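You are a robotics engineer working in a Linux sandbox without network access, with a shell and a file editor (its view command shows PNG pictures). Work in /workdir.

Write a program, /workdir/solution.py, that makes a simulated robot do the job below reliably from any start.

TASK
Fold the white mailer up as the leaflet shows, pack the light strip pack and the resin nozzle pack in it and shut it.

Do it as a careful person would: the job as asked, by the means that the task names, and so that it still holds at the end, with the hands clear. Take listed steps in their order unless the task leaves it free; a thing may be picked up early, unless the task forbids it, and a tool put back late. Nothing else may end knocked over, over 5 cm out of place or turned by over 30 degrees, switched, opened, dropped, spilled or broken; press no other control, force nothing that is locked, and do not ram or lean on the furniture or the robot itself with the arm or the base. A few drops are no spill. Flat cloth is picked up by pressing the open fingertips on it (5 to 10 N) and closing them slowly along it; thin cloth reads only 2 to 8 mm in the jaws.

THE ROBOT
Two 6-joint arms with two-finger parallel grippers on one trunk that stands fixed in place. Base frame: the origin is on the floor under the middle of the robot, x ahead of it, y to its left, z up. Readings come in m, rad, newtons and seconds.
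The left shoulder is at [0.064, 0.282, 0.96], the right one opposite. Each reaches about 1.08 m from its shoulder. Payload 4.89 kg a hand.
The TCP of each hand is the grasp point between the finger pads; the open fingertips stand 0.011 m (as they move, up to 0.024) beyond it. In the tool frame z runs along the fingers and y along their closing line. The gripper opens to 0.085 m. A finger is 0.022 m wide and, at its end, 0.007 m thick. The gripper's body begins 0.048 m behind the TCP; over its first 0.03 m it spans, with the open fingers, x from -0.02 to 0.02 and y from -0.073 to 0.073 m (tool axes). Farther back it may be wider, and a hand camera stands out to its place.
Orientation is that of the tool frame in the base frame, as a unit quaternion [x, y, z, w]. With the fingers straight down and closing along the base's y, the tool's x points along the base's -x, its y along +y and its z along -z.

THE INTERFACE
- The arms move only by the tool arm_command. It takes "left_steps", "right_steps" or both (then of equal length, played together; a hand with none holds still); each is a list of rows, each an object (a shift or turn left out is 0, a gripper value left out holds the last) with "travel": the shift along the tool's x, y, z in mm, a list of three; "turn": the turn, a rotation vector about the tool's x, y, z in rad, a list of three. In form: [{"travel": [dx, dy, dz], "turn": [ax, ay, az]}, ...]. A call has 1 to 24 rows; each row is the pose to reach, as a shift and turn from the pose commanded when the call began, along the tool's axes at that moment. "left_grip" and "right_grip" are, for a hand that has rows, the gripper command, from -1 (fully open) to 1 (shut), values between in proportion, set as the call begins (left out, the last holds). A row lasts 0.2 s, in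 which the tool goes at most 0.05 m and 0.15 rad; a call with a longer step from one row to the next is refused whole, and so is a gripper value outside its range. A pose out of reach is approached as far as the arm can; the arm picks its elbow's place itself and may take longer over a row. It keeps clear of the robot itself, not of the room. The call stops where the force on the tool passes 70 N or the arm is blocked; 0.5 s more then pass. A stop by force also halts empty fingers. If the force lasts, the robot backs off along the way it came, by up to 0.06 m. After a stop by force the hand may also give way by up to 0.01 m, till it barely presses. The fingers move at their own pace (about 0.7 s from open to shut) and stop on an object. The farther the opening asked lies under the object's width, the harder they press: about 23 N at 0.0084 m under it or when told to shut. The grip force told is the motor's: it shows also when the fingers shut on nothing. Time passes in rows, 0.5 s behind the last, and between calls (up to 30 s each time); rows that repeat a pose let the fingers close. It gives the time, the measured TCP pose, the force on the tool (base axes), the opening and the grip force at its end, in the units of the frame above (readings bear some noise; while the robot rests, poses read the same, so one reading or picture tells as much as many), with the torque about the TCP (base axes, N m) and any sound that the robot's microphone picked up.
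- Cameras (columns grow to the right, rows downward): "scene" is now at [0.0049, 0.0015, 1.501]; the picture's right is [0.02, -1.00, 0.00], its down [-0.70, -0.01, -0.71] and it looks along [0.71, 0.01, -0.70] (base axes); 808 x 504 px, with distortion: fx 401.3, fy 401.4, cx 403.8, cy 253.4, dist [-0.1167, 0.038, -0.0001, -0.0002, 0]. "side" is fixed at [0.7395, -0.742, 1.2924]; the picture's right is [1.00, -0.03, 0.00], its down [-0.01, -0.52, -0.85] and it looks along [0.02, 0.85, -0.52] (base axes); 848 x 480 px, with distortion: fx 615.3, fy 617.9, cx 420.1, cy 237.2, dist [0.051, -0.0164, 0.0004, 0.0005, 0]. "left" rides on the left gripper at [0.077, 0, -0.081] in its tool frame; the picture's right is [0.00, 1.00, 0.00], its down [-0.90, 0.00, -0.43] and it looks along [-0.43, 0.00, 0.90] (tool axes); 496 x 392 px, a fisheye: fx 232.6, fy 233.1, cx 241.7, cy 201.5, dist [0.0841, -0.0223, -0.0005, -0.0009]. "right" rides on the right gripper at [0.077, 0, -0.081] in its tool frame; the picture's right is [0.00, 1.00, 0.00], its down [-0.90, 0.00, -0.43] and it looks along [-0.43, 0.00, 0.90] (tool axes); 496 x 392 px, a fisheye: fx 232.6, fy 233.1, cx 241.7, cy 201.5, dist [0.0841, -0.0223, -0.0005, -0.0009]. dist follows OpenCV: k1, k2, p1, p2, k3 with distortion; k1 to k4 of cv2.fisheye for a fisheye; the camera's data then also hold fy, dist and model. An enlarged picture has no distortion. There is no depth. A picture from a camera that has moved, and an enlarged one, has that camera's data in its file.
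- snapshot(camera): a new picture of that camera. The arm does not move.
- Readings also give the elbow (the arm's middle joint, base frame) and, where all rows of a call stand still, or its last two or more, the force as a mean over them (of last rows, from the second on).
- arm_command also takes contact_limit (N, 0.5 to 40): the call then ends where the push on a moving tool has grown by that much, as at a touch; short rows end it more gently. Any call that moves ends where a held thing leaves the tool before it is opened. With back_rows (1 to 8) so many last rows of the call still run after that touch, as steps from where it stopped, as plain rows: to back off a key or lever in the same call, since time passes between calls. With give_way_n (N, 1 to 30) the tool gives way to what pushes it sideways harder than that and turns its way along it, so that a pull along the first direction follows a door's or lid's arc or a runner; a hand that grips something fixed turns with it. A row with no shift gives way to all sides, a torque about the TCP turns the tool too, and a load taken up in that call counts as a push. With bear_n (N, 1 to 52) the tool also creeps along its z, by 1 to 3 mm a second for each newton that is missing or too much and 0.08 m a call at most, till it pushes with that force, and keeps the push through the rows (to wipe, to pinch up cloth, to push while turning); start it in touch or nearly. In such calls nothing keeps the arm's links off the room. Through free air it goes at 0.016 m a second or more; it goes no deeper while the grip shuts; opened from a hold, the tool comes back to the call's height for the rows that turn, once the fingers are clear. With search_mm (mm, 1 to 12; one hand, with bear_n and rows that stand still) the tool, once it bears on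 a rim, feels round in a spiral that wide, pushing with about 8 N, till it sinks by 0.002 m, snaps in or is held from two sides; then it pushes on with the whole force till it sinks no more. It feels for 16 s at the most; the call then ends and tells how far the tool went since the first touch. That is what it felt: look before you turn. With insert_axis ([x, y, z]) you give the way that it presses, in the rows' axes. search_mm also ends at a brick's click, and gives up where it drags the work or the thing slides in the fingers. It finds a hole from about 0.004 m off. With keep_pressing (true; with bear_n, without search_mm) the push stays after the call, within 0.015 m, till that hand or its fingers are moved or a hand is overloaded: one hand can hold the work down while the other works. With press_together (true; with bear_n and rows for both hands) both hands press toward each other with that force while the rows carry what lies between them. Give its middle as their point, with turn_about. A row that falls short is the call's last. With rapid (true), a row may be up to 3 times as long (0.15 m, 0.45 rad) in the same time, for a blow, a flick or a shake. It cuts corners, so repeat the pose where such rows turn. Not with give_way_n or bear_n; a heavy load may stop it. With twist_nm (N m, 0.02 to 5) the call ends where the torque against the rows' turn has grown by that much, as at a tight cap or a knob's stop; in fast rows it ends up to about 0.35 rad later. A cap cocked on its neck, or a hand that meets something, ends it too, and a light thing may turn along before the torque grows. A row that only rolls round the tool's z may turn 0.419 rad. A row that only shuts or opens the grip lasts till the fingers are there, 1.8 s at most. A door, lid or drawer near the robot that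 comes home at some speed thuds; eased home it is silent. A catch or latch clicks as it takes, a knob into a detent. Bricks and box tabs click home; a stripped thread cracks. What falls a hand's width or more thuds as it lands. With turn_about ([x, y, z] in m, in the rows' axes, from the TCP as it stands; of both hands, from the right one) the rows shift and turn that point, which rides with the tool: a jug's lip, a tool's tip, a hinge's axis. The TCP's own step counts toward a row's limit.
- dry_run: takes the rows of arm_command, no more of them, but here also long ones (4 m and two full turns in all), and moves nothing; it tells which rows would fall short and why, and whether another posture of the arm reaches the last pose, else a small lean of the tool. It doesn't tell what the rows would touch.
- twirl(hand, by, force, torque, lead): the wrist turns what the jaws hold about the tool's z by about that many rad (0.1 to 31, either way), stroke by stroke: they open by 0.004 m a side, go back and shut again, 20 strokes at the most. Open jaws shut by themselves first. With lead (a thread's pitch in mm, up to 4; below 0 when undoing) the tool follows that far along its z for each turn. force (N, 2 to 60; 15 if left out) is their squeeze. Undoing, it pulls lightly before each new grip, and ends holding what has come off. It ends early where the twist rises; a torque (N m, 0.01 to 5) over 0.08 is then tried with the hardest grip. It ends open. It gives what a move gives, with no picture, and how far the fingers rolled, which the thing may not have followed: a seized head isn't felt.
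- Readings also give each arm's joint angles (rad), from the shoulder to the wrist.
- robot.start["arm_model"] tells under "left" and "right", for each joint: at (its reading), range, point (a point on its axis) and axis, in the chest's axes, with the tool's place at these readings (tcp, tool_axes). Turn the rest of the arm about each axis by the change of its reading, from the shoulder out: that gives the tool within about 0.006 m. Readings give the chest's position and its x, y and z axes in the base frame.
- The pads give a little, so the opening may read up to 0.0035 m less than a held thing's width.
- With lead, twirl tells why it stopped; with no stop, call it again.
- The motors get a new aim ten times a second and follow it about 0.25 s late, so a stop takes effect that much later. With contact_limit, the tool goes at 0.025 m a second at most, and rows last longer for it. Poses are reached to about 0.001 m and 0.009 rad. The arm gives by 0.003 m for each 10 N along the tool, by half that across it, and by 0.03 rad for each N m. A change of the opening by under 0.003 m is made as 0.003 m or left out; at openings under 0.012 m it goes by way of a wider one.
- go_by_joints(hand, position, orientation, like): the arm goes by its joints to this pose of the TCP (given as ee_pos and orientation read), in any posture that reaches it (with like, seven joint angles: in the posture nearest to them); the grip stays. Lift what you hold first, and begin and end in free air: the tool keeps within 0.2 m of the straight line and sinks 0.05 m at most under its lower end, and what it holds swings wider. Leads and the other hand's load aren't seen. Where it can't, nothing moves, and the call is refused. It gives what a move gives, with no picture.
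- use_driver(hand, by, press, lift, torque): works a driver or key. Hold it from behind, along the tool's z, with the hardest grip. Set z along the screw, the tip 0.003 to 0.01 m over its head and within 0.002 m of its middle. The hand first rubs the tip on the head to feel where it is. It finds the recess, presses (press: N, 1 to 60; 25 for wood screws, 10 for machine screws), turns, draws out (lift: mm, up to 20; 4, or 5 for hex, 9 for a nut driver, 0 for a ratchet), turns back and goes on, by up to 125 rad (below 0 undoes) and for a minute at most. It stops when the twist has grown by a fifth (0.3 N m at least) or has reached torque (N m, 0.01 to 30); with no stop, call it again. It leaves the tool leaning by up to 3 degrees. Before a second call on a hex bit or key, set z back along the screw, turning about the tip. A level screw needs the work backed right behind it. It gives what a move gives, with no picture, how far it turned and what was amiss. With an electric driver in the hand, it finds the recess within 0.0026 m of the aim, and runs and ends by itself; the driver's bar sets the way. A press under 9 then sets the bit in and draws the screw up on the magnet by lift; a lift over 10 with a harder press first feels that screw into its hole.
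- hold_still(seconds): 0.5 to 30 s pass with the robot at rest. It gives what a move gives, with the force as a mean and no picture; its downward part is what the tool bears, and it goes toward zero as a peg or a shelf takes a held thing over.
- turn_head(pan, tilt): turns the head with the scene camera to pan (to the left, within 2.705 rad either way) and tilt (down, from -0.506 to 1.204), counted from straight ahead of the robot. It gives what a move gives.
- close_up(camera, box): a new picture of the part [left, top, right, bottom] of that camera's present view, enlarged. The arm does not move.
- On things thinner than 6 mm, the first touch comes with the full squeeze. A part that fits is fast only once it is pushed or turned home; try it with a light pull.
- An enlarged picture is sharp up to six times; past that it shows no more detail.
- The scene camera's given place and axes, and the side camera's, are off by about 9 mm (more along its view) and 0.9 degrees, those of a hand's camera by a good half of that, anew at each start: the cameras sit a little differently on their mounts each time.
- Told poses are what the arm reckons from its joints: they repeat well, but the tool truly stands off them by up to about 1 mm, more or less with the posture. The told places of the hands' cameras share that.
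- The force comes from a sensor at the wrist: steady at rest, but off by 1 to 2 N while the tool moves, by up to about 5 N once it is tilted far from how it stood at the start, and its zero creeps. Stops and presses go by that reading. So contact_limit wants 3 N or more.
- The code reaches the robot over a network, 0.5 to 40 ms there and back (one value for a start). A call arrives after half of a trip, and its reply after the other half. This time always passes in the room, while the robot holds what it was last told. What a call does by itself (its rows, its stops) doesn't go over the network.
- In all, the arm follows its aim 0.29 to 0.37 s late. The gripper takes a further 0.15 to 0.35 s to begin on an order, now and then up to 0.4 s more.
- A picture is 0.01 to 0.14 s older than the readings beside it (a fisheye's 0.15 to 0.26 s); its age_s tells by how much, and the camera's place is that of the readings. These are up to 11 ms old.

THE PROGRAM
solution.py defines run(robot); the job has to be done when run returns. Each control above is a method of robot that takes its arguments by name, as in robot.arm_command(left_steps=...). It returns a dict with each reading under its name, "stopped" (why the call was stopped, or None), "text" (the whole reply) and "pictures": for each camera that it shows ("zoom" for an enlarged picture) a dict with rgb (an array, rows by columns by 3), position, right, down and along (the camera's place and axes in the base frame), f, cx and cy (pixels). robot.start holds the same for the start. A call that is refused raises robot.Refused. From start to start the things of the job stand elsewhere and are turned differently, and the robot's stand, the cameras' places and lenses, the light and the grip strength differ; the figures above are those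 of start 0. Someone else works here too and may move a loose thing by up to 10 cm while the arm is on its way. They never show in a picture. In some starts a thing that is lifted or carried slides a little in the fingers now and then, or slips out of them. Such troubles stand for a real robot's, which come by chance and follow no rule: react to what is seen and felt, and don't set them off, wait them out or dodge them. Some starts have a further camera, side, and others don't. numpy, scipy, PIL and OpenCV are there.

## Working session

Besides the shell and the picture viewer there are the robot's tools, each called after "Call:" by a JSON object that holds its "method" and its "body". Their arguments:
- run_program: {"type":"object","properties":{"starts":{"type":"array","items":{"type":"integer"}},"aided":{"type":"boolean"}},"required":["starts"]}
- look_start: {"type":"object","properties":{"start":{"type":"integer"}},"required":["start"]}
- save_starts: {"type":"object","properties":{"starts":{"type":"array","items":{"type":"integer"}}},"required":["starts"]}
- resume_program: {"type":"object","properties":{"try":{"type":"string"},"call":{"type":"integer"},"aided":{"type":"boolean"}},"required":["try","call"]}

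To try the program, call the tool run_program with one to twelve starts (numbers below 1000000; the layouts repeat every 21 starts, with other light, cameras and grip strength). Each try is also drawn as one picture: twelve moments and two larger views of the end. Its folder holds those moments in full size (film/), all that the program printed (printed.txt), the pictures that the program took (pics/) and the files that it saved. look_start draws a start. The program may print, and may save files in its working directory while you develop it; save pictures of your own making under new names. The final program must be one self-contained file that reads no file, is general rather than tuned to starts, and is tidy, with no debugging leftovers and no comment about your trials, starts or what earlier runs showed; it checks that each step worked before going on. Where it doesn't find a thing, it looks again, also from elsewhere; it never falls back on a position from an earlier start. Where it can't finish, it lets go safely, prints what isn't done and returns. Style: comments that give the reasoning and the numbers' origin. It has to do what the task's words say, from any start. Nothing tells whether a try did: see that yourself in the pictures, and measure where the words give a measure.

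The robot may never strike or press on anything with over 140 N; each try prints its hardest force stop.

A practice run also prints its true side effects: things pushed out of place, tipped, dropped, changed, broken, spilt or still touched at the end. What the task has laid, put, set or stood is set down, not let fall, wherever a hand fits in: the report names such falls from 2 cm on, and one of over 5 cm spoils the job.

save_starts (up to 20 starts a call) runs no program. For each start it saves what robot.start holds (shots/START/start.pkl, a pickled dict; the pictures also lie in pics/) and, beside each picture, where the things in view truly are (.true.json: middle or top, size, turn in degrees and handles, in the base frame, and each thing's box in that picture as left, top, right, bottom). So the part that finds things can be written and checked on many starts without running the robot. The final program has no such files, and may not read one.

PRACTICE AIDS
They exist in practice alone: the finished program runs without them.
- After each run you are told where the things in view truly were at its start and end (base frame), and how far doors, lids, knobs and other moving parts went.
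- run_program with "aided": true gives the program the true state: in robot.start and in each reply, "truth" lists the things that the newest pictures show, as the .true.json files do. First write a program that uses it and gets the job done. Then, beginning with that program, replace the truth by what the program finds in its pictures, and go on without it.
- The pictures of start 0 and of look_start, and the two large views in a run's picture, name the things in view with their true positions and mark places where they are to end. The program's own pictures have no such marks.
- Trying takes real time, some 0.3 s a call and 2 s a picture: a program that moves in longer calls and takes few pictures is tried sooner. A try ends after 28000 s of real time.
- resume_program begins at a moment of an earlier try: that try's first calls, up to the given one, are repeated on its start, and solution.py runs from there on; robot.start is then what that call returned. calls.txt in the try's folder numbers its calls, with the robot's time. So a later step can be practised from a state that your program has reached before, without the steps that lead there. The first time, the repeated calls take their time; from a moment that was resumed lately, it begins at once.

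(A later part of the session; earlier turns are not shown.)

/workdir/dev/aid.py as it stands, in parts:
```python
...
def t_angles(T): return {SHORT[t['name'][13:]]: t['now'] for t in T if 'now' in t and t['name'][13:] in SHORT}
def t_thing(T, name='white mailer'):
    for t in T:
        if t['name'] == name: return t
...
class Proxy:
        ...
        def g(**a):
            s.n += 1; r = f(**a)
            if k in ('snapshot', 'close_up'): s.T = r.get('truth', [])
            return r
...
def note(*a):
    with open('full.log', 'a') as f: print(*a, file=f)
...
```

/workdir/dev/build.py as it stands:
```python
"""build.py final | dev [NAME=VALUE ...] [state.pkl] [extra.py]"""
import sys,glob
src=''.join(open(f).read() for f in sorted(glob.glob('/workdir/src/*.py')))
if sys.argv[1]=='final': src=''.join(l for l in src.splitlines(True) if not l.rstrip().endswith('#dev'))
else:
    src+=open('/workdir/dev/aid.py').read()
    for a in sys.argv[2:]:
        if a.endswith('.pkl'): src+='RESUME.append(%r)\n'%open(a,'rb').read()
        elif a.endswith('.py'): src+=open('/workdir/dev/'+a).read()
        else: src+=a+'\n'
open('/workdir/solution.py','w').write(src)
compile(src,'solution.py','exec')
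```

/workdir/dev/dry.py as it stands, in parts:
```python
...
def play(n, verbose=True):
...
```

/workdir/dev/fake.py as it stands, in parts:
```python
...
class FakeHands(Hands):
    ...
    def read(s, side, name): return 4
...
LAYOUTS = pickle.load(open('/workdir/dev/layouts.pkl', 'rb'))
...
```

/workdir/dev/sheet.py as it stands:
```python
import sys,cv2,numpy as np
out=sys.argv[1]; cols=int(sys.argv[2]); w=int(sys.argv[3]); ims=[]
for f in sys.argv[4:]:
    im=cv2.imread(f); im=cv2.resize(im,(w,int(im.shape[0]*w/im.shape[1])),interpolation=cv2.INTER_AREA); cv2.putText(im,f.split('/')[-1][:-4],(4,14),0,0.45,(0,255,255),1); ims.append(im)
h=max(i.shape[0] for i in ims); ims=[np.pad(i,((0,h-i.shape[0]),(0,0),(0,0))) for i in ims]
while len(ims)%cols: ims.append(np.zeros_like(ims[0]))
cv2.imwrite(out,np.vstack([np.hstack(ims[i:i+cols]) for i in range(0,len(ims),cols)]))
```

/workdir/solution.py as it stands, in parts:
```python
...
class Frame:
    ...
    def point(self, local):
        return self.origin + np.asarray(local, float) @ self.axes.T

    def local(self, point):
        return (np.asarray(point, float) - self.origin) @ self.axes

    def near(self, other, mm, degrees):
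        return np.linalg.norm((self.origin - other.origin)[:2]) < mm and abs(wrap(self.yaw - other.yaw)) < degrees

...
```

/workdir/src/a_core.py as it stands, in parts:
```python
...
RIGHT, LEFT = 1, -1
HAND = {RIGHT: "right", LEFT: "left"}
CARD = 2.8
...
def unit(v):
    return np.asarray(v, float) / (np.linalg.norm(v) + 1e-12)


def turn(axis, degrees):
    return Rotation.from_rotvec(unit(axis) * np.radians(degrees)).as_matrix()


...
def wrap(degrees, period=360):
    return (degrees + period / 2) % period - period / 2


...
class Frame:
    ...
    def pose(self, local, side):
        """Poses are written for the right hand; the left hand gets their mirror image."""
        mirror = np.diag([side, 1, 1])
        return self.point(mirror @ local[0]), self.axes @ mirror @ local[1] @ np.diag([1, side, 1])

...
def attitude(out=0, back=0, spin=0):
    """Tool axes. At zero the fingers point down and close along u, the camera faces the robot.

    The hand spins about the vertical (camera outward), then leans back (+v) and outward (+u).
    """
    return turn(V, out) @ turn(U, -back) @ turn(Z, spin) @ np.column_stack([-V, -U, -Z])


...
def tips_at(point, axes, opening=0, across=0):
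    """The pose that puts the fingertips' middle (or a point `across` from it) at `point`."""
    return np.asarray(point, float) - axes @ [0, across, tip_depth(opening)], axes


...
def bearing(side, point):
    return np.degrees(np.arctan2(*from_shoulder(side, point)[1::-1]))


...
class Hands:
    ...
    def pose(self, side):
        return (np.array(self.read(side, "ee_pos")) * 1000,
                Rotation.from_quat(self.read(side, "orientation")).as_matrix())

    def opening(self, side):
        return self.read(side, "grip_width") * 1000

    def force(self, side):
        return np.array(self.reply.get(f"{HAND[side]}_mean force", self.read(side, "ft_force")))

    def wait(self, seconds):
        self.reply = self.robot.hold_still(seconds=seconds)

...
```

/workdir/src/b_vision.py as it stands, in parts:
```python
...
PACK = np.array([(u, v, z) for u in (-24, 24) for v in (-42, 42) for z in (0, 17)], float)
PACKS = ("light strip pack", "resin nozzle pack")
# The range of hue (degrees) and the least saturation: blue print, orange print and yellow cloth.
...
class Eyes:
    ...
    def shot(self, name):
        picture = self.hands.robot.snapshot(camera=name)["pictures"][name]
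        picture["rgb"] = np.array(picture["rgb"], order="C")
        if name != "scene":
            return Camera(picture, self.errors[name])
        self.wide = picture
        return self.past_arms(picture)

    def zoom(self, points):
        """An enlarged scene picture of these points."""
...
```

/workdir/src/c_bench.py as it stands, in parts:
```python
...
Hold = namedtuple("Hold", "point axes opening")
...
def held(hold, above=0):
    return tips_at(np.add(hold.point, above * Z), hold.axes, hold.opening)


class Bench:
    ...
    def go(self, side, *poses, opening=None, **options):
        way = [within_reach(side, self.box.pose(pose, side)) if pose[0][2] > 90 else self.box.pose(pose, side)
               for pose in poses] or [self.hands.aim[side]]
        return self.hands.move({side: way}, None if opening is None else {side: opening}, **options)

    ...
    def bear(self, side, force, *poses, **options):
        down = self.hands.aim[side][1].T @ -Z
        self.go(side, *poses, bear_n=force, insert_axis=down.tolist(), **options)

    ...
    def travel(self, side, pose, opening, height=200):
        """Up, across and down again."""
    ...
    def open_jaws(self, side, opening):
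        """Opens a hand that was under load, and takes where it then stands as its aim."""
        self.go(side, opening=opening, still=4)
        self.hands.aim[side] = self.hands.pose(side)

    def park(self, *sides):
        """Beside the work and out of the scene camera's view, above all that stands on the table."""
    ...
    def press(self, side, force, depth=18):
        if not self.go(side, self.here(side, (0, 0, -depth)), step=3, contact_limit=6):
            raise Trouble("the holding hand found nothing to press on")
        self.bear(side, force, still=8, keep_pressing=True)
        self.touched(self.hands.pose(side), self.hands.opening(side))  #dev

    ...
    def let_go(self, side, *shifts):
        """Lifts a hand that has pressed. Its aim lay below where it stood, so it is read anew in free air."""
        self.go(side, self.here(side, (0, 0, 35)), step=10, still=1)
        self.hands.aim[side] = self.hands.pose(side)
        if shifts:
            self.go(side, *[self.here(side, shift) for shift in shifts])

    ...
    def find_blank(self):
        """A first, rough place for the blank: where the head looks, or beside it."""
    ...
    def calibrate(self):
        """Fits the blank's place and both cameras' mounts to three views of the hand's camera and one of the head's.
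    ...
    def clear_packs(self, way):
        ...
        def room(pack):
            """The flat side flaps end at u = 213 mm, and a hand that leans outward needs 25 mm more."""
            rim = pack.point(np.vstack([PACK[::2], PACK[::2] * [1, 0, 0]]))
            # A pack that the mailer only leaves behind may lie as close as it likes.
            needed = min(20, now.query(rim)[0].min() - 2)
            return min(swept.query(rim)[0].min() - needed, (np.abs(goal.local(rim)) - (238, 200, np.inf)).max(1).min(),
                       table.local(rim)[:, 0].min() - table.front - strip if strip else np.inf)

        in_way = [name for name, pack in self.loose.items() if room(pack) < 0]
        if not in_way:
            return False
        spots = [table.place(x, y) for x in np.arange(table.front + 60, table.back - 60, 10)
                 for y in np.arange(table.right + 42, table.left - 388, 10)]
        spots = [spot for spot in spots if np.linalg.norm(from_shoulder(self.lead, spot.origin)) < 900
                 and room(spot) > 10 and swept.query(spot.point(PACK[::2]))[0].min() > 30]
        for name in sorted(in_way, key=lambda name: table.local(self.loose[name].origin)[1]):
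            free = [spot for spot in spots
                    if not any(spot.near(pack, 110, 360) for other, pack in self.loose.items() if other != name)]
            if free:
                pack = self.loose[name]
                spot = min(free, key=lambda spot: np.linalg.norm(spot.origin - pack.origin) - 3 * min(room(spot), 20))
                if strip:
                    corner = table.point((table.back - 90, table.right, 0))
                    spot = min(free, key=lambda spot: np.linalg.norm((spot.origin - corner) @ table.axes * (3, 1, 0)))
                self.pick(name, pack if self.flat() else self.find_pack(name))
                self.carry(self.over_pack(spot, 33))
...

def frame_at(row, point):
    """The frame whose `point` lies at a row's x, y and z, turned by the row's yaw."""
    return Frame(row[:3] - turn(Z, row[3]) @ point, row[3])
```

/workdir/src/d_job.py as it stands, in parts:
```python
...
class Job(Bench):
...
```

```bash
cd /workdir && grep -h "70 N\|passed its limit" runs/0[5-8]*/calls.log 2>/dev/null | cut -c1-200 | head -30; grep -l "passed its limit" runs/0[5-8]*/calls.log runs/0[5-8]*/printed.txt 2>/dev/null; sed -n 1,60p dev/dry.py
```

```text
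#73 t=126.1 [-1] n=9 {} {} e=[[0.0, 0.0, 0.0]] F=[[-1.0, 0.0, 5.0], [-3.0, 1.0, 2.0]] | stops so far: 1, the hardest at 70 N stopped in row 7 (right hand): the force on the tool passed its limit at 70
#75 t=128.3 [-1] n=5 {-1: 16.0} {} e=[[-0.3, -0.4, -0.3]] F=[[-1.0, 0.0, 5.0], [-3.0, 1.0, 2.0]] | stops so far: 1, the hardest at 70 N
#76 t=130.7 [-1] n=9 {} {} e=[[0.3, -0.0, -1.5]] F=[[0.0, -0.0, 4.0], [0.0, 0.0, -1.0]] | stops so far: 1, the hardest at 70 N
#77 t=133.1 [1] n=5 {1: 76.0} {} e=[[-0.2, 0.3, 0.2]] F=[[-0.0, 0.0, 0.0], [0.0, 1.0, -1.0]] | stops so far: 1, the hardest at 70 N
#78 t=135.7 [1] n=10 {} {} e=[[-1.0, -0.2, -1.8]] F=[[0.0, 0.0, -1.0], [-1.0, 1.0, -1.0]] | stops so far: 1, the hardest at 70 N
#79 t=138.7 [1, -1] n=12 {} {} e=[[-2.2, -0.1, -2.0], [-0.5, -1.2, -0.0]] F=[[0.0, -0.0, -0.0], [0.0, -1.0, 0.0]] | stops so far: 1, the hardest at 70 N
#81 t=142.8 [1] n=14 {1: 30} {} e=[[-0.8, 0.1, -2.3]] F=[[-0.0, 0.0, 0.0], [-1.0, -1.0, 0.0]] | stops so far: 1, the hardest at 70 N
#83 t=146.1 [1] n=13 {} {'contact_limit': 8} e=[[-0.3, -0.3, -1.9]] F=[[-0.0, 0.0, 0.0], [-1.0, -0.0, 0.0]] | stops so far: 1, the hardest at 70 N
#84 t=148.5 [1] n=6 {1: 0} {} e=[[-0.3, -0.3, -1.8]] F=[[-0.0, 0.0, 0.0], [-1.0, -1.0, 0.0]] | stops so far: 1, the hardest at 70 N
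#85 t=149.7 [1] n=3 {} {} e=[[-0.7, 0.1, -1.8]] F=[[-0.0, 1.0, 0.0], [-1.0, -1.0, 0.0]] | stops so far: 1, the hardest at 70 N
#86 t=151.9 [1] n=5 {1: 30} {} e=[[-0.7, 0.1, -1.8]] F=[[0.0, 1.0, 0.0], [-1.0, -1.0, 0.0]] | stops so far: 1, the hardest at 70 N
#87 t=154.3 [1] n=9 {} {} e=[[-0.7, -0.1, -2.4]] F=[[-0.0, 0.0, 0.0], [-0.0, 0.0, -0.0]] | stops so far: 1, the hardest at 70 N
#88 t=157.4 [1] n=13 {} {} e=[[-1.3, 0.1, -2.0]] F=[[0.0, 0.0, -0.0], [-1.0, -0.0, 0.0]] | stops so far: 1, the hardest at 70 N
#90 t=161.4 [1] n=16 {1: 60} {} e=[[-0.6, 0.4, -2.0]] F=[[0.0, -0.0, 0.0], [0.0, 0.0, 1.0]] | stops so far: 1, the hardest at 70 N
#91 t=164.8 [1] n=14 {} {} e=[[-0.3, -0.3, -2.5]] F=[[0.0, 0.0, 0.0], [-0.0, 0.0, 1.0]] | stops so far: 1, the hardest at 70 N
#92 t=166.5 [1] n=7 {} {'contact_limit': 6} e=[[-0.4, -0.2, 0.0]] F=[[0.0, -0.0, 2.0], [-0.0, 0.0, 0.0]] | stops so far: 1, the hardest at 70 N stopped in row 6 (right hand): the force on the tool cha
#93 t=168.9 [1] n=9 {} {'bear_n': 28, 'keep_pressing': True} e=[[-0.2, 0.3, 0.0]] F=[[-6.0, -1.0, 24.0], [-0.0, 0.0, 1.0]] | stops so far: 1, the hardest at 70 N
#95 t=175.1 [-1] n=20 {-1: 0} {} e=[[0.8, -0.5, -0.4]] F=[[-7.0, -2.0, 29.0], [-1.0, 1.0, -0.0]] | stops so far: 1, the hardest at 70 N
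#96 t=176.5 [-1] n=3 {} {} e=[[0.7, -1.1, -0.4]] F=[[-7.0, -2.0, 29.0], [-1.0, 0.0, -1.0]] | stops so far: 1, the hardest at 70 N
#97 t=181.8 [-1] n=24 {} {} e=[[1.2, -0.2, -1.2]] F=[[-6.0, -2.0, 29.0], [-2.0, 1.0, -0.0]] | stops so far: 1, the hardest at 70 N
#98 t=183.8 [-1] n=7 {} {} e=[[0.8, -0.2, -1.0]] F=[[-6.0, -2.0, 29.0], [-3.0, 0.0, 1.0]] | stops so far: 1, the hardest at 70 N
#99 t=186.2 [-1] n=9 {} {} e=[[-0.8, 0.7, 0.6]] F=[[-5.0, -2.0, 28.0], [-8.0, 3.0, 5.0]] | stops so far: 1, the hardest at 70 N
#102 t=202.1 [-1] n=14 {} {} e=[[1.0, -0.3, -0.8]] F=[[-4.0, -1.0, 28.0], [-1.0, 1.0, -1.0]] | stops so far: 1, the hardest at 70 N
#103 t=203.9 [-1] n=6 {} {} e=[[0.6, -0.8, -0.6]] F=[[-4.0, -2.0, 28.0], [-1.0, 1.0, -1.0]] | stops so far: 1, the hardest at 70 N
#105 t=208.6 [-1] n=17 {-1: 50} {} e=[[0.5, 0.0, -1.4]] F=[[-3.0, -2.0, 28.0], [-0.0, 0.0, 0.0]] | stops so far: 1, the hardest at 70 N
#107 t=211.9 [-1] n=13 {} {'contact_limit': 12} e=[[0.5, -0.1, -1.4]] F=[[-4.0, -2.0, 29.0], [-1.0, 0.0, 0.0]] | stops so far: 1, the hardest at 70 N
#108 t=213.6 [-1] n=7 {} {'contact_limit': 6} e=[[0.3, -0.5, 0.0]] F=[[-4.0, -2.0, 28.0], [-0.0, 1.0, 0.0]] | stops so far: 1, the hardest at 70 N stopped in row 6 (left hand): the force on the tool c
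#109 t=216.0 [-1] n=9 {} {'bear_n': 30, 'keep_pressing': True} e=[[1.4, -0.4, 0.0]] F=[[-2.0, -2.0, 27.0], [-4.0, 0.0, 25.0]] | stops so far: 1, the hardest at 70 N
#111 t=217.3 [1] n=5 {} {} e=[[0.0, 0.0, 0.0]] F=[[0.0, 0.0, -0.0], [-6.0, 1.0, 32.0]] | stops so far: 1, the hardest at 70 N stopped in row 4 (right hand): the held thing left the tool; the commanded
#112 t=219.3 [1] n=3 {} {} e=[[0.6, -0.7, -0.4]] F=[[0.0, 0.0, 0.0], [-6.0, 1.0, 31.0]] | stops so far: 1, the hardest at 70 N
runs/059_start19/calls.log
runs/059_start4/calls.log
runs/075_start0/calls.log
runs/082_start9/calls.log
runs/085_start41/calls.log
runs/059_start19/printed.txt
runs/059_start4/printed.txt
runs/063_start112/printed.txt
runs/065_start112/printed.txt
runs/070_start200/printed.txt
runs/070_start208/printed.txt
runs/072_start208/printed.txt
runs/075_start0/printed.txt
runs/082_start9/printed.txt
runs/085_start41/printed.txt
"""dry.py layout... : plays the whole job on the stand-in"""
exec(open('/workdir/dev/fake.py').read())
import time
def play(n, verbose=True):
    job = Fake(LAYOUTS[n]); t0 = time.time()
    for name, step in job.steps():
        job.step = ''.join(w[0] for w in name.split()[:-2]) + ' ' + ' '.join(name.split()[-2:])
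        try: step()
        except Trouble as e: job.ev.append('FAIL %s: %s' % (name, e)); break
        job.ev.append('|')
    if verbose: print(n, job.table.front, job.table.left, ' '.join(job.ev), '%.0fs' % (time.time() - t0))
    return job
AB = {v: k for k, v in {n: (n if ' ' not in n else n[0].upper() + {'front ear': 'fe', 'back ear': 'be', 'wing': 'wing', 'wall': 'out', 'top': 'top', 'inner': 'in'}[n.split(' ', 1)[1]]) for n in PANELS}.items()}
def grips(job, lim=8):
    """gripper against card, table, packs and the other gripper, in free moves"""
    W = {}; T = job.table
    def put(k, v): W[k] = min(W.get(k, (1e9,)), v)
    for r in job.hands.rec:
        F = geo.frames({k: r[4].get(v, 0) for k, v in AB.items()}); free = re.search('travel|park|let_go|carry|unclamp|feel_to|pack:$|pick|set_down', r[0])
        for s in r[5]:
            X, N = clouds(r, s); L = r[3].local(X); loc = r[3].local_pose(r[1][s], s)[0].round().astype(int).tolist()
            if free and np.abs(L[:, :2]).max(1).min() < 300:
                for n in geo.PAN:
                    if n == 'base' or n[1:] in ('out', 'top', 'in', 'fe', 'be') and 'lock' in r[0] or n[1:] in ('out', 'top', 'in') and r[4][AB[n[0] + 'out']] < 5: continue
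                    d = geo.panel_dist(n, F, L); i = d.argmin(); put((r[0], 'card'), (round(d[i]), n, HAND[s][0], str(N[i]), loc))
            P = T.local(X); d = box_dist(P, (T.front, T.right, -40), (T.front + 700, 2000, 0)); d[np.char.startswith(N, 'pad') | np.char.startswith(N, 'back')] += 10
            i = d.argmin(); put((r[0], 'table'), (round(d[i]), HAND[s][0], str(N[i]), loc))
            if not re.search('pick|carry|set_down|pack:$', r[0]):
                for f in r[6].values():
                    d = box_dist(f.local(X), (-24, -42, 0), (24, 42, 17)); i = d.argmin(); put((r[0], 'pack'), (round(d[i]), HAND[s][0], str(N[i]), loc))
        if np.linalg.norm(r[1][RIGHT][0] - r[1][LEFT][0]) < 400:
            (A, NA), (B, NB) = clouds(r, RIGHT), clouds(r, LEFT); d, i = cKDTree(A).query(B, distance_upper_bound=60); k = d.argmin()
            if np.isfinite(d[k]): put((r[0], 'hands'), (round(d[k]), str(NA[i[k]]), str(NB[k])))
    for k, v in W.items():
        if v[0] < lim and not (k[1] == 'card' and re.search('wall:.*(hold|let_go|unclamp)|set_down|wing:let_go|lid:.*hold|crease_back/let_go', k[0]) and v[0] > -2 and np.abs(v[-1][:2]).max() < 101) and not (k[1] == 'pack' and 'clear_packs' in k[0]): print('     ', k, v)
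def explain(job, frame, stages):
    """the tightest margins, by name"""
    out = []; T = job.table
    for k, (side, poses, hold) in enumerate(stages):
        arms = {side: arm_shape(side, [frame.pose(p, side) for p in poses])}
        if hold:
            arms[-side] = arm_shape(-side, [frame.pose(held(hold, 20), -side)])
            out.append((between_arms(*arms.values()), f'st{k} arms'))
        for s, (balls, _, _, stretch, limits) in arms.items():
            x, y, z = np.moveaxis(T.local(balls), -1, 0)
            G = dict(table=np.maximum(T.front - x, z), leaflet=np.maximum(T.back - x, z - 300) - 10, counter=np.maximum(y - T.right + 185, z - 135) - 45, bottle=np.maximum(y - T.right + 270, z - 330) - 10, stand=np.maximum(balls[..., 0] - 160, balls[..., 2] - 800))
            for n, g in G.items():
                g = g - LINKS; i = np.unravel_index(g.argmin(), g.shape); out.append((g.min(), f'st{k} {HAND[s][0]} {n} pose{i[0]} link{i[1] // 8}'))
            out += [(stretch.min(), f'st{k} {HAND[s][0]} far pose{stretch.argmin()}'), (limits.min(), f'st{k} {HAND[s][0]} limit pose{limits.argmin()}')]
    return ['%.0f %s' % o for o in sorted(out)[:3]]
def selfcheck(job, lim=8):
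    W = {}
    for r in job.hands.rec:
        A = {s: arm_shape(s, [r[1][s]]) for s in HAND}
        for s in HAND:
            loc = r[3].local_pose(r[1][s], s)[0].round().astype(int).tolist()
            for k, v in (('own', gap(A[s].tool, TOOL, A[s].root, ROOT)[0]), ('other', gap(A[s].tool, TOOL, A[-s].root, ROOT)[0]), ('limits', A[s].limits[0] + 1), ('far', A[s].stretch[0] + 8)):
                W[r[0], s] = min(W.get((r[0], s), (1e9,)), (round(v), k, loc, job.where(r[3])))
    for k, v in W.items():
        if v[0] < lim: print('   SELF', k, v)
```

```bash
cd /workdir && cp -r src /tmp/src085 && python3 - <<'E'
import re
def sub(f,a,b,n=1):
    s=open(f).read(); assert s.count(a)==n,(f,a,s.count(a)); open(f,'w').write(s.replace(a,b))
c='src/c_bench.py'; b='src/b_vision.py'
sub(b,'''PACKS = ("light strip''','''PACK_RIM = np.array([(u, v, 0) for u in (-24, 24) for v in (-42, 0, 42)], float)
PACKS = ("light strip''')
sub(c,'''            rim = pack.point(np.vstack([PACK[::2], PACK[::2] * [1, 0, 0]]))
''','''            rim = pack.point(PACK_RIM)
''')
sub(c,'''swept.query(spot.point(PACK[::2]))[0].min() > 30]''','''swept.query(spot.point(PACK_RIM))[0].min() > 30]''')
sub(c,'''                    if not any(spot.near(pack, 110, 360) for other, pack in self.loose.items() if other != name)]''',
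'''                    if not any(crowded(spot, pack) for other, pack in self.loose.items() if other != name)]''')
sub(c,'''def frame_at(row, point):''','''def crowded(*packs):
    """Whether two packs leave each other less than 35 mm at the sides, for the fingers, or 20 mm at the ends."""
    return any((np.abs(a.local(b.point(PACK_RIM))[:, :2]) < (59, 62)).all(1).any() for a, b in (packs, packs[::-1]))


def frame_at(row, point):''')
E
python3 dev/build.py final; awk 'length>120{print FILENAME":"FNR": "length}' solution.py; cat dev/fake.py | head -90; sed -n 60,100p dev/dry.py
```

```text
solution.py:699: 121
solution.py:748: 124
solution.py:847: 124
solution.py:1081: 121
solution.py:1082: 121
solution.py:1115: 125
solution.py:1417: 121
"""Kinematic stand-in: plays the job's moves with ideal folds; gives poses for clearance and reach checks."""
import sys, pickle, re
sys.path.insert(0, '/workdir/dev')
import numpy as np, geo
src = ''.join(open(f'/workdir/src/{n}.py').read() for n in ('a_core', 'b_vision', 'c_bench', 'd_job'))
src = '\n'.join(l for l in src.split('\n') if not l.endswith('#dev'))
exec(compile(src, 'job', 'exec'))
START = pickle.load(open('/workdir/shots/0/start.pkl', 'rb'))
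MODEL = START['arm_model']
def fk(side, q):
    m = MODEL[HAND[side]]; o, A, P, AX = np.array([0, 0, 960.]), np.eye(3), [], []
    for a, at, p, ax in zip(q, m['at'], m['point'], m['axis']):
        p = np.array(p) * 1000; P.append(o + A @ p); AX.append(A @ ax)
        S = turn(ax, np.degrees(a - at)); o, A = o + A @ (p - S @ p), A @ S
    return o + A @ (np.array(m['tcp']) * 1000), A @ np.array(m['tool_axes']).T, np.array(P), np.array(AX)
def ik(side, pose, q):
    lo, hi = np.array(MODEL[HAND[side]]['range']).T
    for _ in range(30):
        p, R, P, AX = fk(side, q)
        e = np.r_[pose[0] - p, 300 * rotvec(pose[1] @ R.T)]
        if np.linalg.norm(e) < 0.3: break
        J = np.vstack([np.cross(AX, p - P).T, 300 * AX.T])
        d = np.linalg.solve(J.T @ J + 100 * np.eye(7), J.T @ e)
        q = np.clip(q + d * min(1, 0.3 / np.abs(d).max()), lo, hi)
    return q, np.linalg.norm(e)
def links(side, q):
    """capsules (a, b, r, name) of the arm"""
    p, R, P, AX = fk(side, q); ax = AX[1] * side   # toward the inside
    w2 = P[6] - 100 * R[:, 2]
    return [(P[1], P[3] + 138 * ax, 58, 'upper'), (P[3] - 55 * ax, P[3] + 200 * ax, 60, 'elbow'), (P[3], P[4], 42, 'fore'), (P[4] - 45 * ax, P[5], 42, 'w1'),
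            (P[5] + 0.5 * (P[5] - w2), w2, 42, 'w2'), (w2 - 50 * R[:, 2], P[6], 42, 'w3')]
class FakeHands(Hands):
    def __init__(s, job):
        s.job = job; s.clicks = 0; s.carrying = False; s.rec = []; s.w = {RIGHT: 85, LEFT: 85}; s.at = {}
        s.reply = {'time_s': 0}
    def pose(s, side): return s.at[side]
    def opening(s, side): return max(s.w[side], 2)
    def force(s, side): return np.zeros(3)
    def read(s, side, name): return 4
    def wait(s, t): pass
    def call(s, rows, openings, options):
        import traceback
        tag = s.job.step + ':' + '/'.join([f.name for f in traceback.extract_stack() if f.filename == 'job' and f.name not in ('move', 'go', 'fold')][1:4])
        s.w.update(openings); s.reply = {'time_s': 0}
        for i in range(len(next(iter(rows.values())))):
            for side in rows: s.at[side] = s.aim[side] = rows[side][i]
            if not s.rec or any(np.linalg.norm(s.rec[-1][1][k][0] - s.at[k][0]) + 100 * np.abs(s.rec[-1][1][k][1] - s.at[k][1]).max() > 0.5 for k in HAND) or s.rec[-1][2] != s.w:
                s.rec.append((tag, dict(s.at), dict(s.w), s.job.box, dict(s.job.folds), list(rows), dict(s.job.packs)))
LAYOUTS = pickle.load(open('/workdir/dev/layouts.pkl', 'rb'))
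LAYOUTS[20] = dict(box=(836, 41, -42), packs=dict(zip(PACKS, ((701, -288, 0), (833, -247, 0)))), table=dict(front=640, left=337, right=-343, back=1106), turn=45)
class Fake(Job):
    def __init__(s, lay):
        s.hands = FakeHands(s); s.folds = dict.fromkeys(list(PANELS)[1:], 0.0); s.unsure = set(); s.clicks_before = {}; s.inside = []; s.surveyed = None; s.ev = []; s.step = ''
        s.turn = lay.get('turn', 0); s.lead = LEFT if s.turn > 18 else RIGHT; s.loose = {}
        t = s.table = Table.__new__(Table); Frame.__init__(t, 730 * Z, s.turn)
        for k in ('front', 'left', 'right', 'back'): setattr(t, k, lay['table'][k])
        s.box = Frame(t.point((*lay['box'][:2], 0)), lay['box'][2] + s.turn)
        s.packs = {k: Frame(t.point((*v[:2], 0)), v[2] + s.turn) for k, v in lay['packs'].items()}
        for h in HAND: s.hands.at[h] = (SHOULDER[h] + turn(Z, s.turn / 2) @ [550, 60 * h, 60], turn(Z, -90) @ attitude())
        s.hands.aim = dict(s.hands.at)
    def look(s, *a): s.unsure = set()
    def calibrate(s):
        side = s.lead; over = s.facing(side, s.box.point(BLANK_MIDDLE))
        for place, axes in (((100, -50, 170), attitude(out=15, back=-15, spin=80)), ((-70, -50, 180), attitude(back=-15, spin=-80)), ((0, -90, 170), attitude(back=-15))):
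            s.travel(side, s.box.local_pose(over.pose((np.array(place), axes), side), side), 85, 0)
        s.park(side)
    def lay_out(s):
        s.park(*HAND); s.calibrate(); s.end_wall_station(); s.calibrate()
    def check_place(s, *a, **k): pass
    def where(s, f): return '(%d,%d,%d)' % (s.table.local(f.origin)[0] - s.table.front, s.table.local(f.origin)[1], wrap(f.yaw - s.table.yaw + 90))
    def station(s, ways, skew=None, carried=()):
        k = super().station(ways, skew, carried); s.ev.append('%s#%d:%d' % (s.where(s.box), k, s.arm_room(s.box, ways[k])))
        if '-x' in sys.argv: print(s.step, s.ev[-1], explain(s, s.box, ways[k]))
        return k
    def drag(s, way): s.ev.append('d'); super().drag(way)
    def slide(s, goal): s.ev.append('s'); super().slide(goal)
    def press(s, side, force, depth=18):
        p, R = s.here(side); tip = (p + R @ [0, 0, tip_depth(s.hands.w[side])])[2]
        s.go(side, s.here(side, (0, 0, -min(depth, tip - (4 if tip < 40 else 62)))))
    def square_walls(s, side):
        super().square_walls(side); s.hands.clicks += 2
    def clamp(s, side):
        s.hands.w[side] = 9
        if s.locked(-side): s.hands.clicks += 2
    def lid_is_down(s): return True
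    def packed(s, name): return name in s.inside
    def pack_under_hand(s, name, *a): return s.packs[name]
    def find_pack(s, name): return s.packs[name]
    def pick(s, name, pack): s.held = name; super().pick(name, pack)
    def short_of(s, *a): return 0
        if v[0] < lim: print('   SELF', k, v)
def armcard(job, lim=25):
    W = {}
    for r in job.hands.rec[::2]:
        F = geo.frames({k: r[4].get(v, 0) for k, v in AB.items()})
        for s in r[5]:
            L = r[3].local(arm_shape(s, [r[1][s]]).links[0][:40]); loc = r[3].local_pose(r[1][s], s)[0].round().astype(int).tolist()
            if np.linalg.norm(L, axis=1).min() > 400: continue
            for n in ('lid', 'tuck', 'Rwing', 'Lwing', 'Rin', 'Lin', 'front'):
                d = geo.panel_dist(n, F, L) - LINKS[:40]; W[r[0], s] = min(W.get((r[0], s), (1e9,)), (round(d.min()), n, int(d.argmin() // 8), loc, job.where(r[3])))
    for k, v in W.items():
        if v[0] < lim: print('   ARM', k, v)
if __name__ == '__main__':
    for a in sys.argv[1:]:
        if a.isdigit():
            job = play(int(a))
            if '-g' in sys.argv: grips(job)
            if '-a' in sys.argv: armcard(job)
            if '-s' in sys.argv: selfcheck(job)
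            if '-c' in sys.argv: report(check(job.hands.rec, job.turn, job.table.front, job.table.left), room=15, arms=10)
```

```bash
cd /workdir && nproc && sed -n 90,120p dev/fake.py && cat > dev/jit.py <<'E'
"""jit.py seedfrom seedto layouts... : the dry plan with the table's measures jittered and one pack moved"""
import sys
args=sys.argv[1:]; sys.argv=sys.argv[:1]; __name__='jit'
exec(open('/workdir/dev/dry.py').read())
import copy, multiprocessing as mp
BASE=copy.deepcopy(LAYOUTS)
def one(a):
    n,seed=a; g=np.random.default_rng(seed*100+n); L=copy.deepcopy(BASE[n])
    if n==20: L['table']['back']=1071
    for k,s in (('front',2),('left',5),('right',5),('back',5)): L['table'][k]+=g.uniform(-s,s)
    L['turn']=L.get('turn',0)+g.uniform(-.5,.5)
    LAYOUTS[n]=L; job=play(n,False)
    f=[e for e in job.ev if 'FAIL' in e]
    return n,seed,f,sum(e in 'ds' for e in job.ev),sum(e.startswith('p') for e in job.ev)
with mp.get_context('fork').Pool(4) as p:
    R=p.map(one,[(int(n),s) for n in args[2:] for s in range(int(args[0]),int(args[1]))],chunksize=1)
for r in R:
    if r[2]: print(r)
print(len(R),'runs',sum(bool(r[2]) for r in R),'fails; shifts',{n:max(r[3] for r in R if r[0]==n) for n in sorted({r[0] for r in R})})
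E
time OMP_NUM_THREADS=1 python3 dev/jit.py 0 12 20
```

```text
2
    def short_of(s, *a): return 0
    def set_down(s):
        p, R = s.hands.aim[s.lead]; super().set_down(); q = p + R @ [0, 0, 18]
        if np.abs(s.box.local(q)[:2]).max() < 50: s.inside.append(s.held); del s.packs[s.held]
        else: s.packs[s.held] = Frame([*q[:2], 730], np.degrees(np.arctan2(R[1, 0], R[0, 0])) + 90); s.ev.append(s.held[0].upper() + s.where(s.packs[s.held]))
def clouds(r, side):
    C, N = geo.grip_cloud(r[2][side]); p, R = r[1][side]
    return p + C @ R.T, N
def box_dist(X, lo, hi):
    d = np.maximum(np.array(lo) - X, X - np.array(hi))
    return np.linalg.norm(np.maximum(d, 0), axis=-1) + np.minimum(d.max(-1), 0)
def room_dist(X, f, m):
    return {'counter': box_dist(X, (-2000, -3000, 0), (f + 130, m - 866, 865)), 'table': box_dist(X, (f, m - 680, 690), (f + 700, m + 900, 730)),
            'bottle': box_dist(X, (f - 263, m - 1020, 865), (f - 197, m - 954, 1060)), 'polish': box_dist(X, (f + 60, m + 330, 730), (f + 330, m + 600, 805)),
            'leaflet': box_dist(X, (f + 480, m - 470, 730), (f + 700, m + 600, 1030))}
def solve(side, pose, q=None):
    if q is not None:
        q2, e = ik(side, pose, q)
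        return q2, e
    q = np.array(MODEL[HAND[side]]['at']); a = fk(side, q)[:2]
    for t in np.linspace(0, 1, 15): q, e = ik(side, between(a, pose, t), q)
    return q, e
def check(rec, yaw, f, m, every=2):
    """per tag: worst reach miss, room clearance, arm-arm clearance. yaw: the room's turn in the robot's frame"""
    W = turn(Z, yaw); q = {s: None for s in HAND}; out = {}; last = {}; caps = {}
    for r in rec[::every]:
        o = out.setdefault(r[0], {'miss': (0,), 'room': (1e9,), 'arms': (1e9,), 'j': []})
        for s in HAND:
            if s in last and np.allclose(last[s][0], r[1][s][0]) and np.allclose(last[s][1], r[1][s][1]): continue
            last[s] = r[1][s]
            q[s], e = solve(s, r[1][s], q[s])
0 runs 0 fails; shifts {}Traceback (most recent call last):
  File "/workdir/dev/jit.py", line 16, in <module>
    R=p.map(one,[(int(n),s) for n in args[2:] for s in range(int(args[0]),int(args[1]))],chunksize=1)
    return self._map_async(func, iterable, mapstar, chunksize).get()
           ~~~~~~~~~~~~~~~~~~~~~~~~~~~~~~~~~~~~~~~~~~~~~~~~~~~~~~~^^
    raise self._value
    put(task)
    ~~~^^^^^^
    self._send_bytes(_ForkingPickler.dumps(obj))
                     ~~~~~~~~~~~~~~~~~~~~~^^^^^
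    cls(buf, protocol).dump(obj)
    ~~~~~~~~~~~~~~~~~~~~~~~^^^^^
_pickle.PicklingError: Can't pickle <function one at 0x7ff368593880>: it's not the same object as jit.one

real	0m0.903s
user	0m0.558s
sys	0m0.194s
```

```bash
cd /workdir && python3 - <<'E'
s=open('dev/jit.py').read()
s=s.replace("; __name__='jit'","")
s=s.replace("""with mp.get_context('fork').Pool(4) as p:
    R=p.map(one,[(int(n),s) for n in args[2:] for s in range(int(args[0]),int(args[1]))],chunksize=1)""","""with mp.get_context('fork').Pool(2) as p:
    R=p.map(one,[(int(n),s) for n in args[2:] for s in range(int(args[0]),int(args[1]))],chunksize=1)""")
open('dev/jit.py','w').write(s)
E
time OMP_NUM_THREADS=1 python3 dev/jit.py 0 12 20
```

```text
12 runs 0 fails; shifts {20: 14}
real	2m17.805s
user	4m13.971s
sys	0m0.247s
```

```bash
cd /workdir && ls shots/9 shots/9/pics runs/083_start9/pics runs/084_start9/pics 2>/dev/null | head -70; cat dev/xd.py; cat runs/083_start9/full.log runs/084_start9/full.log | cut -c1-260
```

```text
runs/083_start9/pics:
000_left.json
000_left.png
000_right.json
000_right.png
000_scene.json
000_scene.png
000_side.json
000_side.png
001_scene.json
001_scene.png
003_scene.json
003_scene.png
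004_zoom.json
004_zoom.png
005_zoom.json
005_zoom.png
009_right.json
009_right.png
014_right.json
014_right.png
018_right.json
018_right.png
021_zoom.json
021_zoom.png
022_zoom.json
022_zoom.png
027_zoom.json
027_zoom.png
036_zoom.json
036_zoom.png
043_zoom.json
043_zoom.png
049_zoom.json
049_zoom.png
063_zoom.json
063_zoom.png
066_zoom.json
066_zoom.png

runs/084_start9/pics:
000_left.json
000_left.png
000_right.json
000_right.png
000_scene.json
000_scene.png
000_side.json
000_side.png
001_scene.json
001_scene.png
003_scene.json
003_scene.png
004_zoom.json
004_zoom.png
005_zoom.json
005_zoom.png
009_right.json
009_right.png
014_right.json
014_right.png
018_right.json
018_right.png
021_zoom.json
021_zoom.png
022_zoom.json
022_zoom.png
027_zoom.json
027_zoom.png
038_zoom.json
def run(robot):
    p = Proxy(robot); job = Job(p); H = job.hands; job.park(*HAND)
    job.find_blank(); job.calibrate()
    def show(tag):
        job.eyes.zoom(job.box.point([(-200, 120, 0), (100, 120, 0), (-200, 400, 0), (100, 400, 200)]))
        d = t_thing(p.T, 'duster'); m = t_thing(p.T)
        c = d and job.box.local(np.array(d['own_corners'][2]) * 1000).round()
        note(tag, '#%d' % p.n, job.here(LEFT)[0].round(), 'F', [(job.box.axes.T @ H.force(s)).round(1).tolist() for s in (LEFT, RIGHT)], 'w%.1f' % H.opening(LEFT), d and job.box.local(np.array(d['centre']) * 1000).round(), c, m and (job.box.local(np.array(m['centre']) * 1000).round().tolist(), m['yaw']), t_angles(p.T).get('left wing'))
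    show('start')
    side = LEFT
    A = turn(Z, 25) @ attitude(back=-5)
    G = lambda v, z, w=0, u=80: tips_at((u, v, z), A, w)
    job.travel(side, G(290, 90, 85), 85)
    job.go(side, G(290, 20, 85), step=10)
    job.go(side, G(290, -3, 85), step=3, contact_limit=6); show('touch')
    for w in (70, 55, 40, 25, 12, 0):
        job.bear(side, 8, opening=w, still=4)
    job.go(side, G(300, 30), G(340, 40), step=10); show('lifted')
    place = job.box.point((-80, 150, 0))
    hold = Hold((-80, 150, CARD), turn(Z, wrap(bearing(RIGHT, place) - 90 - job.box.yaw)) @ attitude(back=-38), 50)
    job.travel(RIGHT, held(hold, 25), 50, height=100)
    job.press(RIGHT, 30, depth=35); show('held')
    for name, d in (('out', (1, 0.6, 0.1)), ('outup', (1, 0.4, 0.7)), ('up', (0.1, 0.3, 1)), ('in', (-0.6, 0.8, 0.3)), ('v', (0.1, 1, 0.1))):
        d = unit(d); at = lambda r: tips_at(np.array([90, 200, 3]) + r * d, A)
        job.go(side, at(140), step=15)
        r = 140
        for lim in (5, 6, 7):
            hit = job.go(side, at(270), step=4, contact_limit=lim); show(name)
            if not hit: break
        if not hit: break
        job.go(side, at(140), step=15)
    job.go(side, G(330, 60), G(330, 15), step=10); job.open_jaws(side, 50); job.let_go(side, (0, 0, 80)); job.let_go(RIGHT, (0, 0, 80)); job.park(*HAND); show('end')
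    H.wait(10); show('end2')
  look #17 0.93 moved [0 0] 0.0 | box [ 8 11  3] 0 t1  | 
  calibrated [766.3 146.3 731.4 335.2] [0.47, -0.31, -0.64, 1.29, 2.62, 12.0, -1.04, 0.47, -1.41, -3.79, -22.0, 5.05] ['0.85', '0.88', '0.91', '0.92']  box [-1 -1  2] -0 t1 
start #18 [413. 244. 259.] F [[-0.1, -0.4, 0.3], [-0.5, 0.9, -0.6]] w85.3 [-81. 309.  19.] [-83. 203.   2.] ([-1.0, -1.0, 2.0], -25.0) 0.1
touch #22 [ 83. 287.  27.] F [[-0.2, 0.8, 3.4], [-0.3, 0.9, 0.0]] w70.7 [-82. 310.  16.] [-82. 202.   2.] ([-2.0, -1.0, 5.0], -26.0) 0.9
lifted #29 [ 84. 326. 113.] F [[1.0, 0.7, -0.5], [-0.4, 0.7, -0.1]] w2.3 [-82. 319.  25.] [-83. 206.   2.] ([-3.0, 2.0, 4.0], -25.0) 0.9
  felt 738.9 w52
held #34 [ 84. 326. 113.] F [[0.4, 0.6, 0.2], [-4.4, -8.5, 23.0]] w2.3 [-83. 318.  26.] [-83. 206.   2.] ([-3.0, 2.0, 1.0], -25.0) -2.7
up #39 [122. 279. 303.] F [[0.3, 1.1, 0.0], [-5.2, -8.7, 29.4]] w0.0 [-87. 292.  19.] [-100.  193.    3.] ([-2.0, 2.0, 2.0], -25.0) -2.4
end #50 [413. 244. 259.] F [[-0.1, 0.0, 0.6], [-0.3, 0.6, 0.2]] w49.9 [-89. 296.  18.] [-100.  193.    4.] ([-2.0, 2.0, 2.0], -25.0) -1.2
end2 #52 [413. 244. 259.] F [[0.3, 0.3, 0.3], [0.0, 0.8, 0.2]] w49.9 [-89. 296.  18.] [-100.  193.    4.] ([-2.0, 2.0, 2.0], -25.0) -1.2
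  look #17 0.93 moved [0 0] 0.0 | box [ 8 11  3] 0 t1  | 
  calibrated [766.3 145.9 732.1 335.3] [0.51, -0.26, -0.68, 1.01, 2.87, 11.38, -1.06, 0.44, -1.47, -2.84, -22.81, 4.68] ['0.85', '0.87', '0.92', '0.92']  box [-1  0  1] -0 t1 
start #18 [413. 245. 258.] F [[-0.6, 0.1, 0.4], [-0.4, 0.7, -0.3]] w85.3 [-81. 310.  18.] [-83. 203.   1.] ([-1.0, -0.0, 1.0], -25.0) 0.1
touch #22 [ 80. 289.  18.] F [[-0.2, -0.5, 2.9], [0.1, 0.5, 0.4]] w85.5 [-81. 310.  16.] [-83. 203.   1.] ([-2.0, -1.0, 5.0], -25.0) 0.7
lifted #31 [ 81. 338.  64.] F [[-0.4, -0.1, 0.7], [-0.9, 0.3, 0.4]] w6.8 [-88. 349.  31.] [-89. 263.   5.] ([-2.0, 63.0, 5.0], -23.0) 0.7
  felt 738.2 w52
held #36 [ 81. 338.  64.] F [[0.2, 0.1, 0.1], [-3.7, -7.3, 23.2]] w6.8 [-88. 348.  30.] [-91. 264.   1.] ([-2.0, 64.0, 2.0], -23.0) 0.7
out #39 [225. 279.  40.] F [[5.8, 1.0, 0.7], [-4.7, -9.4, 30.9]] w3.1 [-162.  310.   17.] [-93. 264.   1.] ([-1.0, 64.0, 2.0], -22.0) 0.5
out #41 [254. 296.  43.] F [[6.9, -0.2, 0.9], [-4.8, -0.8, 28.6]] w3.1 [-185.  319.   16.] [-116.  267.    4.] ([5.0, 81.0, 2.0], -13.0) -0.7
out #43 [311. 330.  49.] F [[7.0, -3.2, 0.9], [-7.8, -0.8, 28.0]] w3.6 [-240.  333.   16.] [-174.  250.    3.] ([19.0, 138.0, 2.0], 14.0) -0.7
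outup #48 [287. 276. 164.] F [[4.7, -0.2, -3.5], [-8.7, -1.5, 29.9]] w2.9 [-260.  291.   78.] [-172.  249.   25.] ([19.0, 139.0, 4.0], 14.0) -0.7
outup #50 [295. 280. 170.] F [[6.1, -0.3, -3.5], [-8.5, -2.0, 30.0]] w3.1 [-269.  291.   82.] [-177.  243.   29.] ([18.0, 143.0, 9.0], 16.0) -0.6
outup #52 [301. 282. 174.] F [[9.9, -1.1, -6.2], [-9.3, -5.2, 31.0]] w3.1 [-271.  292.   85.] [-178.  242.   32.] ([18.0, 143.0, 12.0], 17.0) -0.6
end #63 [413. 245. 258.] F [[-0.2, 0.2, 0.4], [-0.2, 0.8, -0.5]] w50.4 [-139.  338.   21.] [-178.  247.    4.] ([19.0, 143.0, 2.0], 17.0) 0.1
end2 #65 [413. 245. 258.] F [[-0.0, 0.3, 0.7], [0.1, 1.0, -0.1]] w50.4 [-139.  338.   21.] [-178.  247.    4.] ([19.0, 143.0, 2.0], 17.0) 0.1
```

```bash
cd /workdir && python3 dev/sheet.py /tmp/d9.png 3 600 runs/083_start9/pics/0{22,27,36,43,49,66}_zoom.png
```

```text
(no output)
```

View /tmp/d9.png

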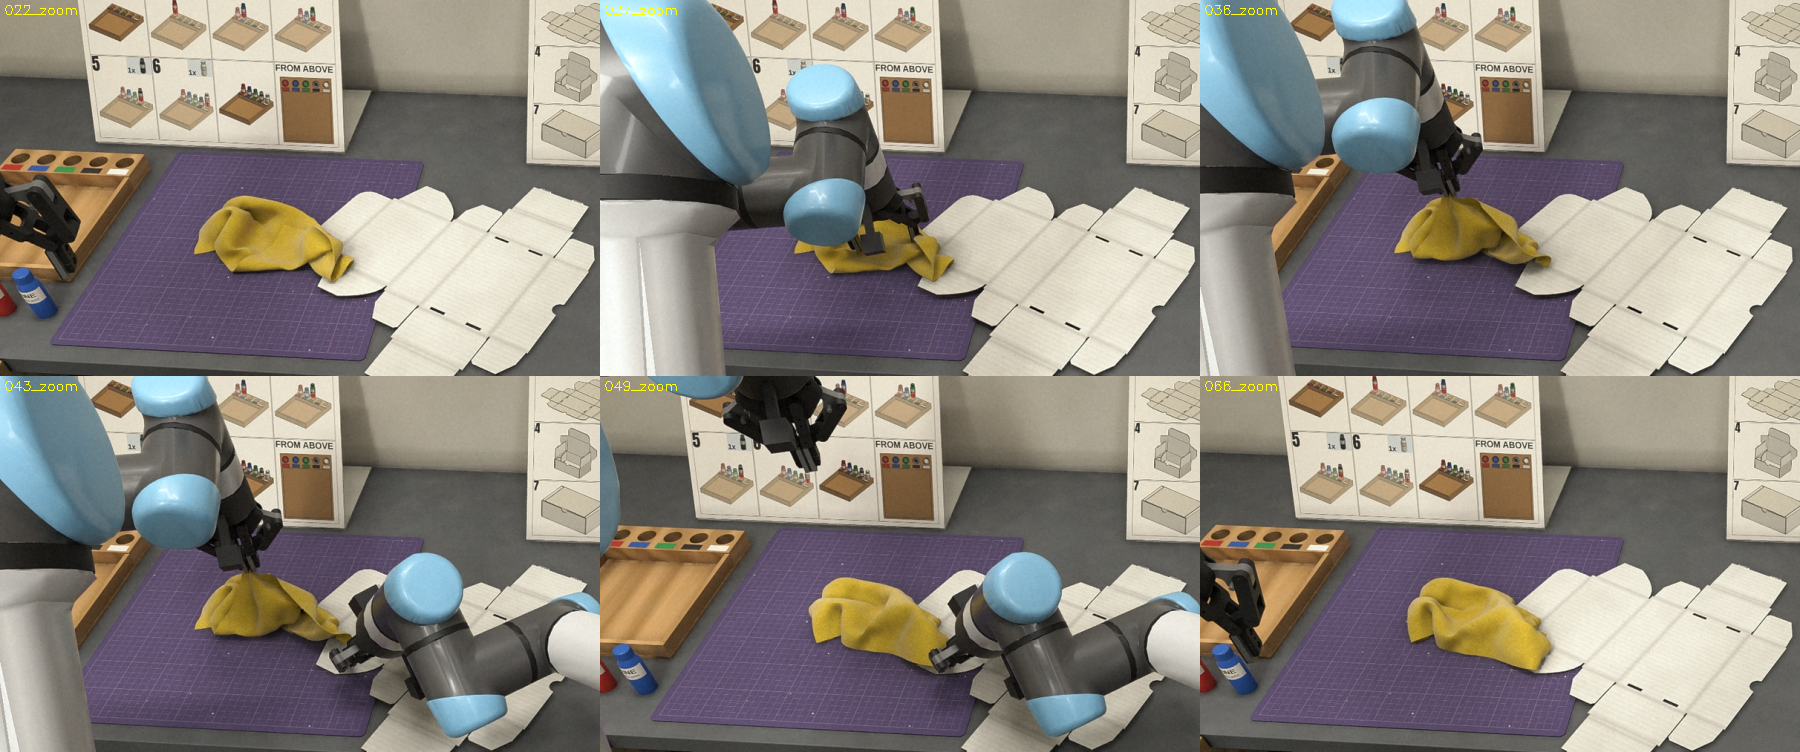

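```bash
cd /workdir && python3 - <<'E'
import pickle
for n in (9,30,51,72):
    try:
        s=pickle.load(open(f'shots/{n}/start.pkl','rb')); print(n, s['pictures']['scene']['f'], [t for t in s.get('truth',[]) if t['name']=='duster'])
    except Exception as e: print(n,e)
E
ls shots | tr '\n' ' '; ls shots/30 shots/30/pics; cat runs/084_start9/pics/000_scene.json | head -c 600; for n in 30 51 72; do grep -o '"f": *[0-9.]*' shots/$n/pics/*scene.json; done
```

```text
9 382.4 []
30 463.7 []
51 334.2 []
72 397.6 []
0 1 10 104 11 12 125 13 14 146 15 16 167 17 18 188 19 2 20 22 23 3 30 32 36 4 40 41 43 5 51 6 62 64 7 72 8 83 85 9 shots/30:
pics
start.pkl

shots/30/pics:
000_left.json
000_left.png
000_left.true.json
000_right.json
000_right.png
000_right.true.json
000_scene.json
000_scene.png
000_scene.true.json
000_side.json
000_side.png
000_side.true.json
{"position": [0.0031, 0.0052, 1.4982], "right": [0.0587, -0.9983, 0.0], "down": [-0.72, -0.0423, -0.6927], "along": [0.6915, 0.0406, -0.7212], "f": 382.4, "cx": 403.8, "cy": 253.4, "fy": 382.5, "dist": [-0.1167, 0.038, -0.0001, -0.0002, 0], "model": "radial", "age_s": 0.033}"f": 463.7
"f": 334.2
"f": 397.6
```

```bash
cd /workdir && cat > dev/xd.py <<'E'
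def run(robot):
    p = Proxy(robot); job = Job(p); H = job.hands
    var = {382: 0, 463: 1, 334: 2, 397: 3}[int(robot.start['pictures']['scene']['f'])]
    job.park(*HAND)
    job.find_blank(); job.calibrate()
    def show(tag):
        job.eyes.zoom(job.box.point([(-160, 160, 0), (0, 160, 0), (-160, 330, 0), (0, 330, 80)]))
        d = t_thing(p.T, 'duster'); m = t_thing(p.T)
        c = d and job.box.local(np.array(d['own_corners'][2]) * 1000).round()
        note(tag, '#%d' % p.n, job.box.local(H.pose(LEFT)[0]).round(), 'F', [(job.box.axes.T @ H.force(s)).round(1).tolist() for s in (LEFT, RIGHT)], 'w%.1f' % H.opening(LEFT), d and job.box.local(np.array(d['centre']) * 1000).round(), c, m and (job.box.local(np.array(m['centre']) * 1000).round().tolist(), m['yaw']), t_angles(p.T).get('left wing'), t_angles(p.T).get('lid'))
    show('start %d' % var)
    side = LEFT
    A = attitude(back=10, spin=170)
    G = lambda v, z, w=0, u=85: tips_at((u, v, z), A, w)
    if var == 0:
        job.travel(side, tips_at((130, 170, 50), attitude(spin=60), 85), 85); job.go(side, still=1); job.eyes.shot('left')
    hp, w, F = [((-80, 168), 50, 45), ((-35, 175), 40, 45), ((-85, 176), 24, 50), ((-35, 175), 40, 45)][var]
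    job.travel(side, G(245, 120, 70), 70)
    place = job.box.point((*hp, 0))
    hold = Hold((*hp, CARD), turn(Z, wrap(bearing(RIGHT, place) - 90 - job.box.yaw)) @ attitude(back=-42), w)
    job.travel(RIGHT, held(hold, 35), w, height=100)
    job.press(RIGHT, F, depth=45); show('held')
    job.go(side, G(238, 30, 70), step=10)
    job.go(side, G(238, -3, 70), step=3, contact_limit=6); show('touch')
    for w in (55, 40, 25, 12, 0):
        job.bear(side, 8, opening=w, still=4)
    job.go(side, G(230, 25), step=5); show('lifted')
    d = unit([(0, 0, 1), (1, 0, 0.1), (0, 0.1, 1), (1, 0.1, 0.8)][var])
    at = lambda r: tips_at(np.array([85, 215, 8]) + r * d, A)
    job.go(side, at(30), step=5)
    for lim in (4, 5, 5, 5, 5, 5):
        hit = job.go(side, at(130), step=4, contact_limit=lim); H.wait(3); show('pull')
        if not hit: break
    job.go(side, G(235, 40), G(235, 15), step=10); job.open_jaws(side, 50); job.let_go(side, (0, 0, 80)); job.let_go(RIGHT, (0, 0, 80)); job.park(*HAND); show('end')
E
python3 dev/build.py dev xd.py
```

```text
(no output)
```

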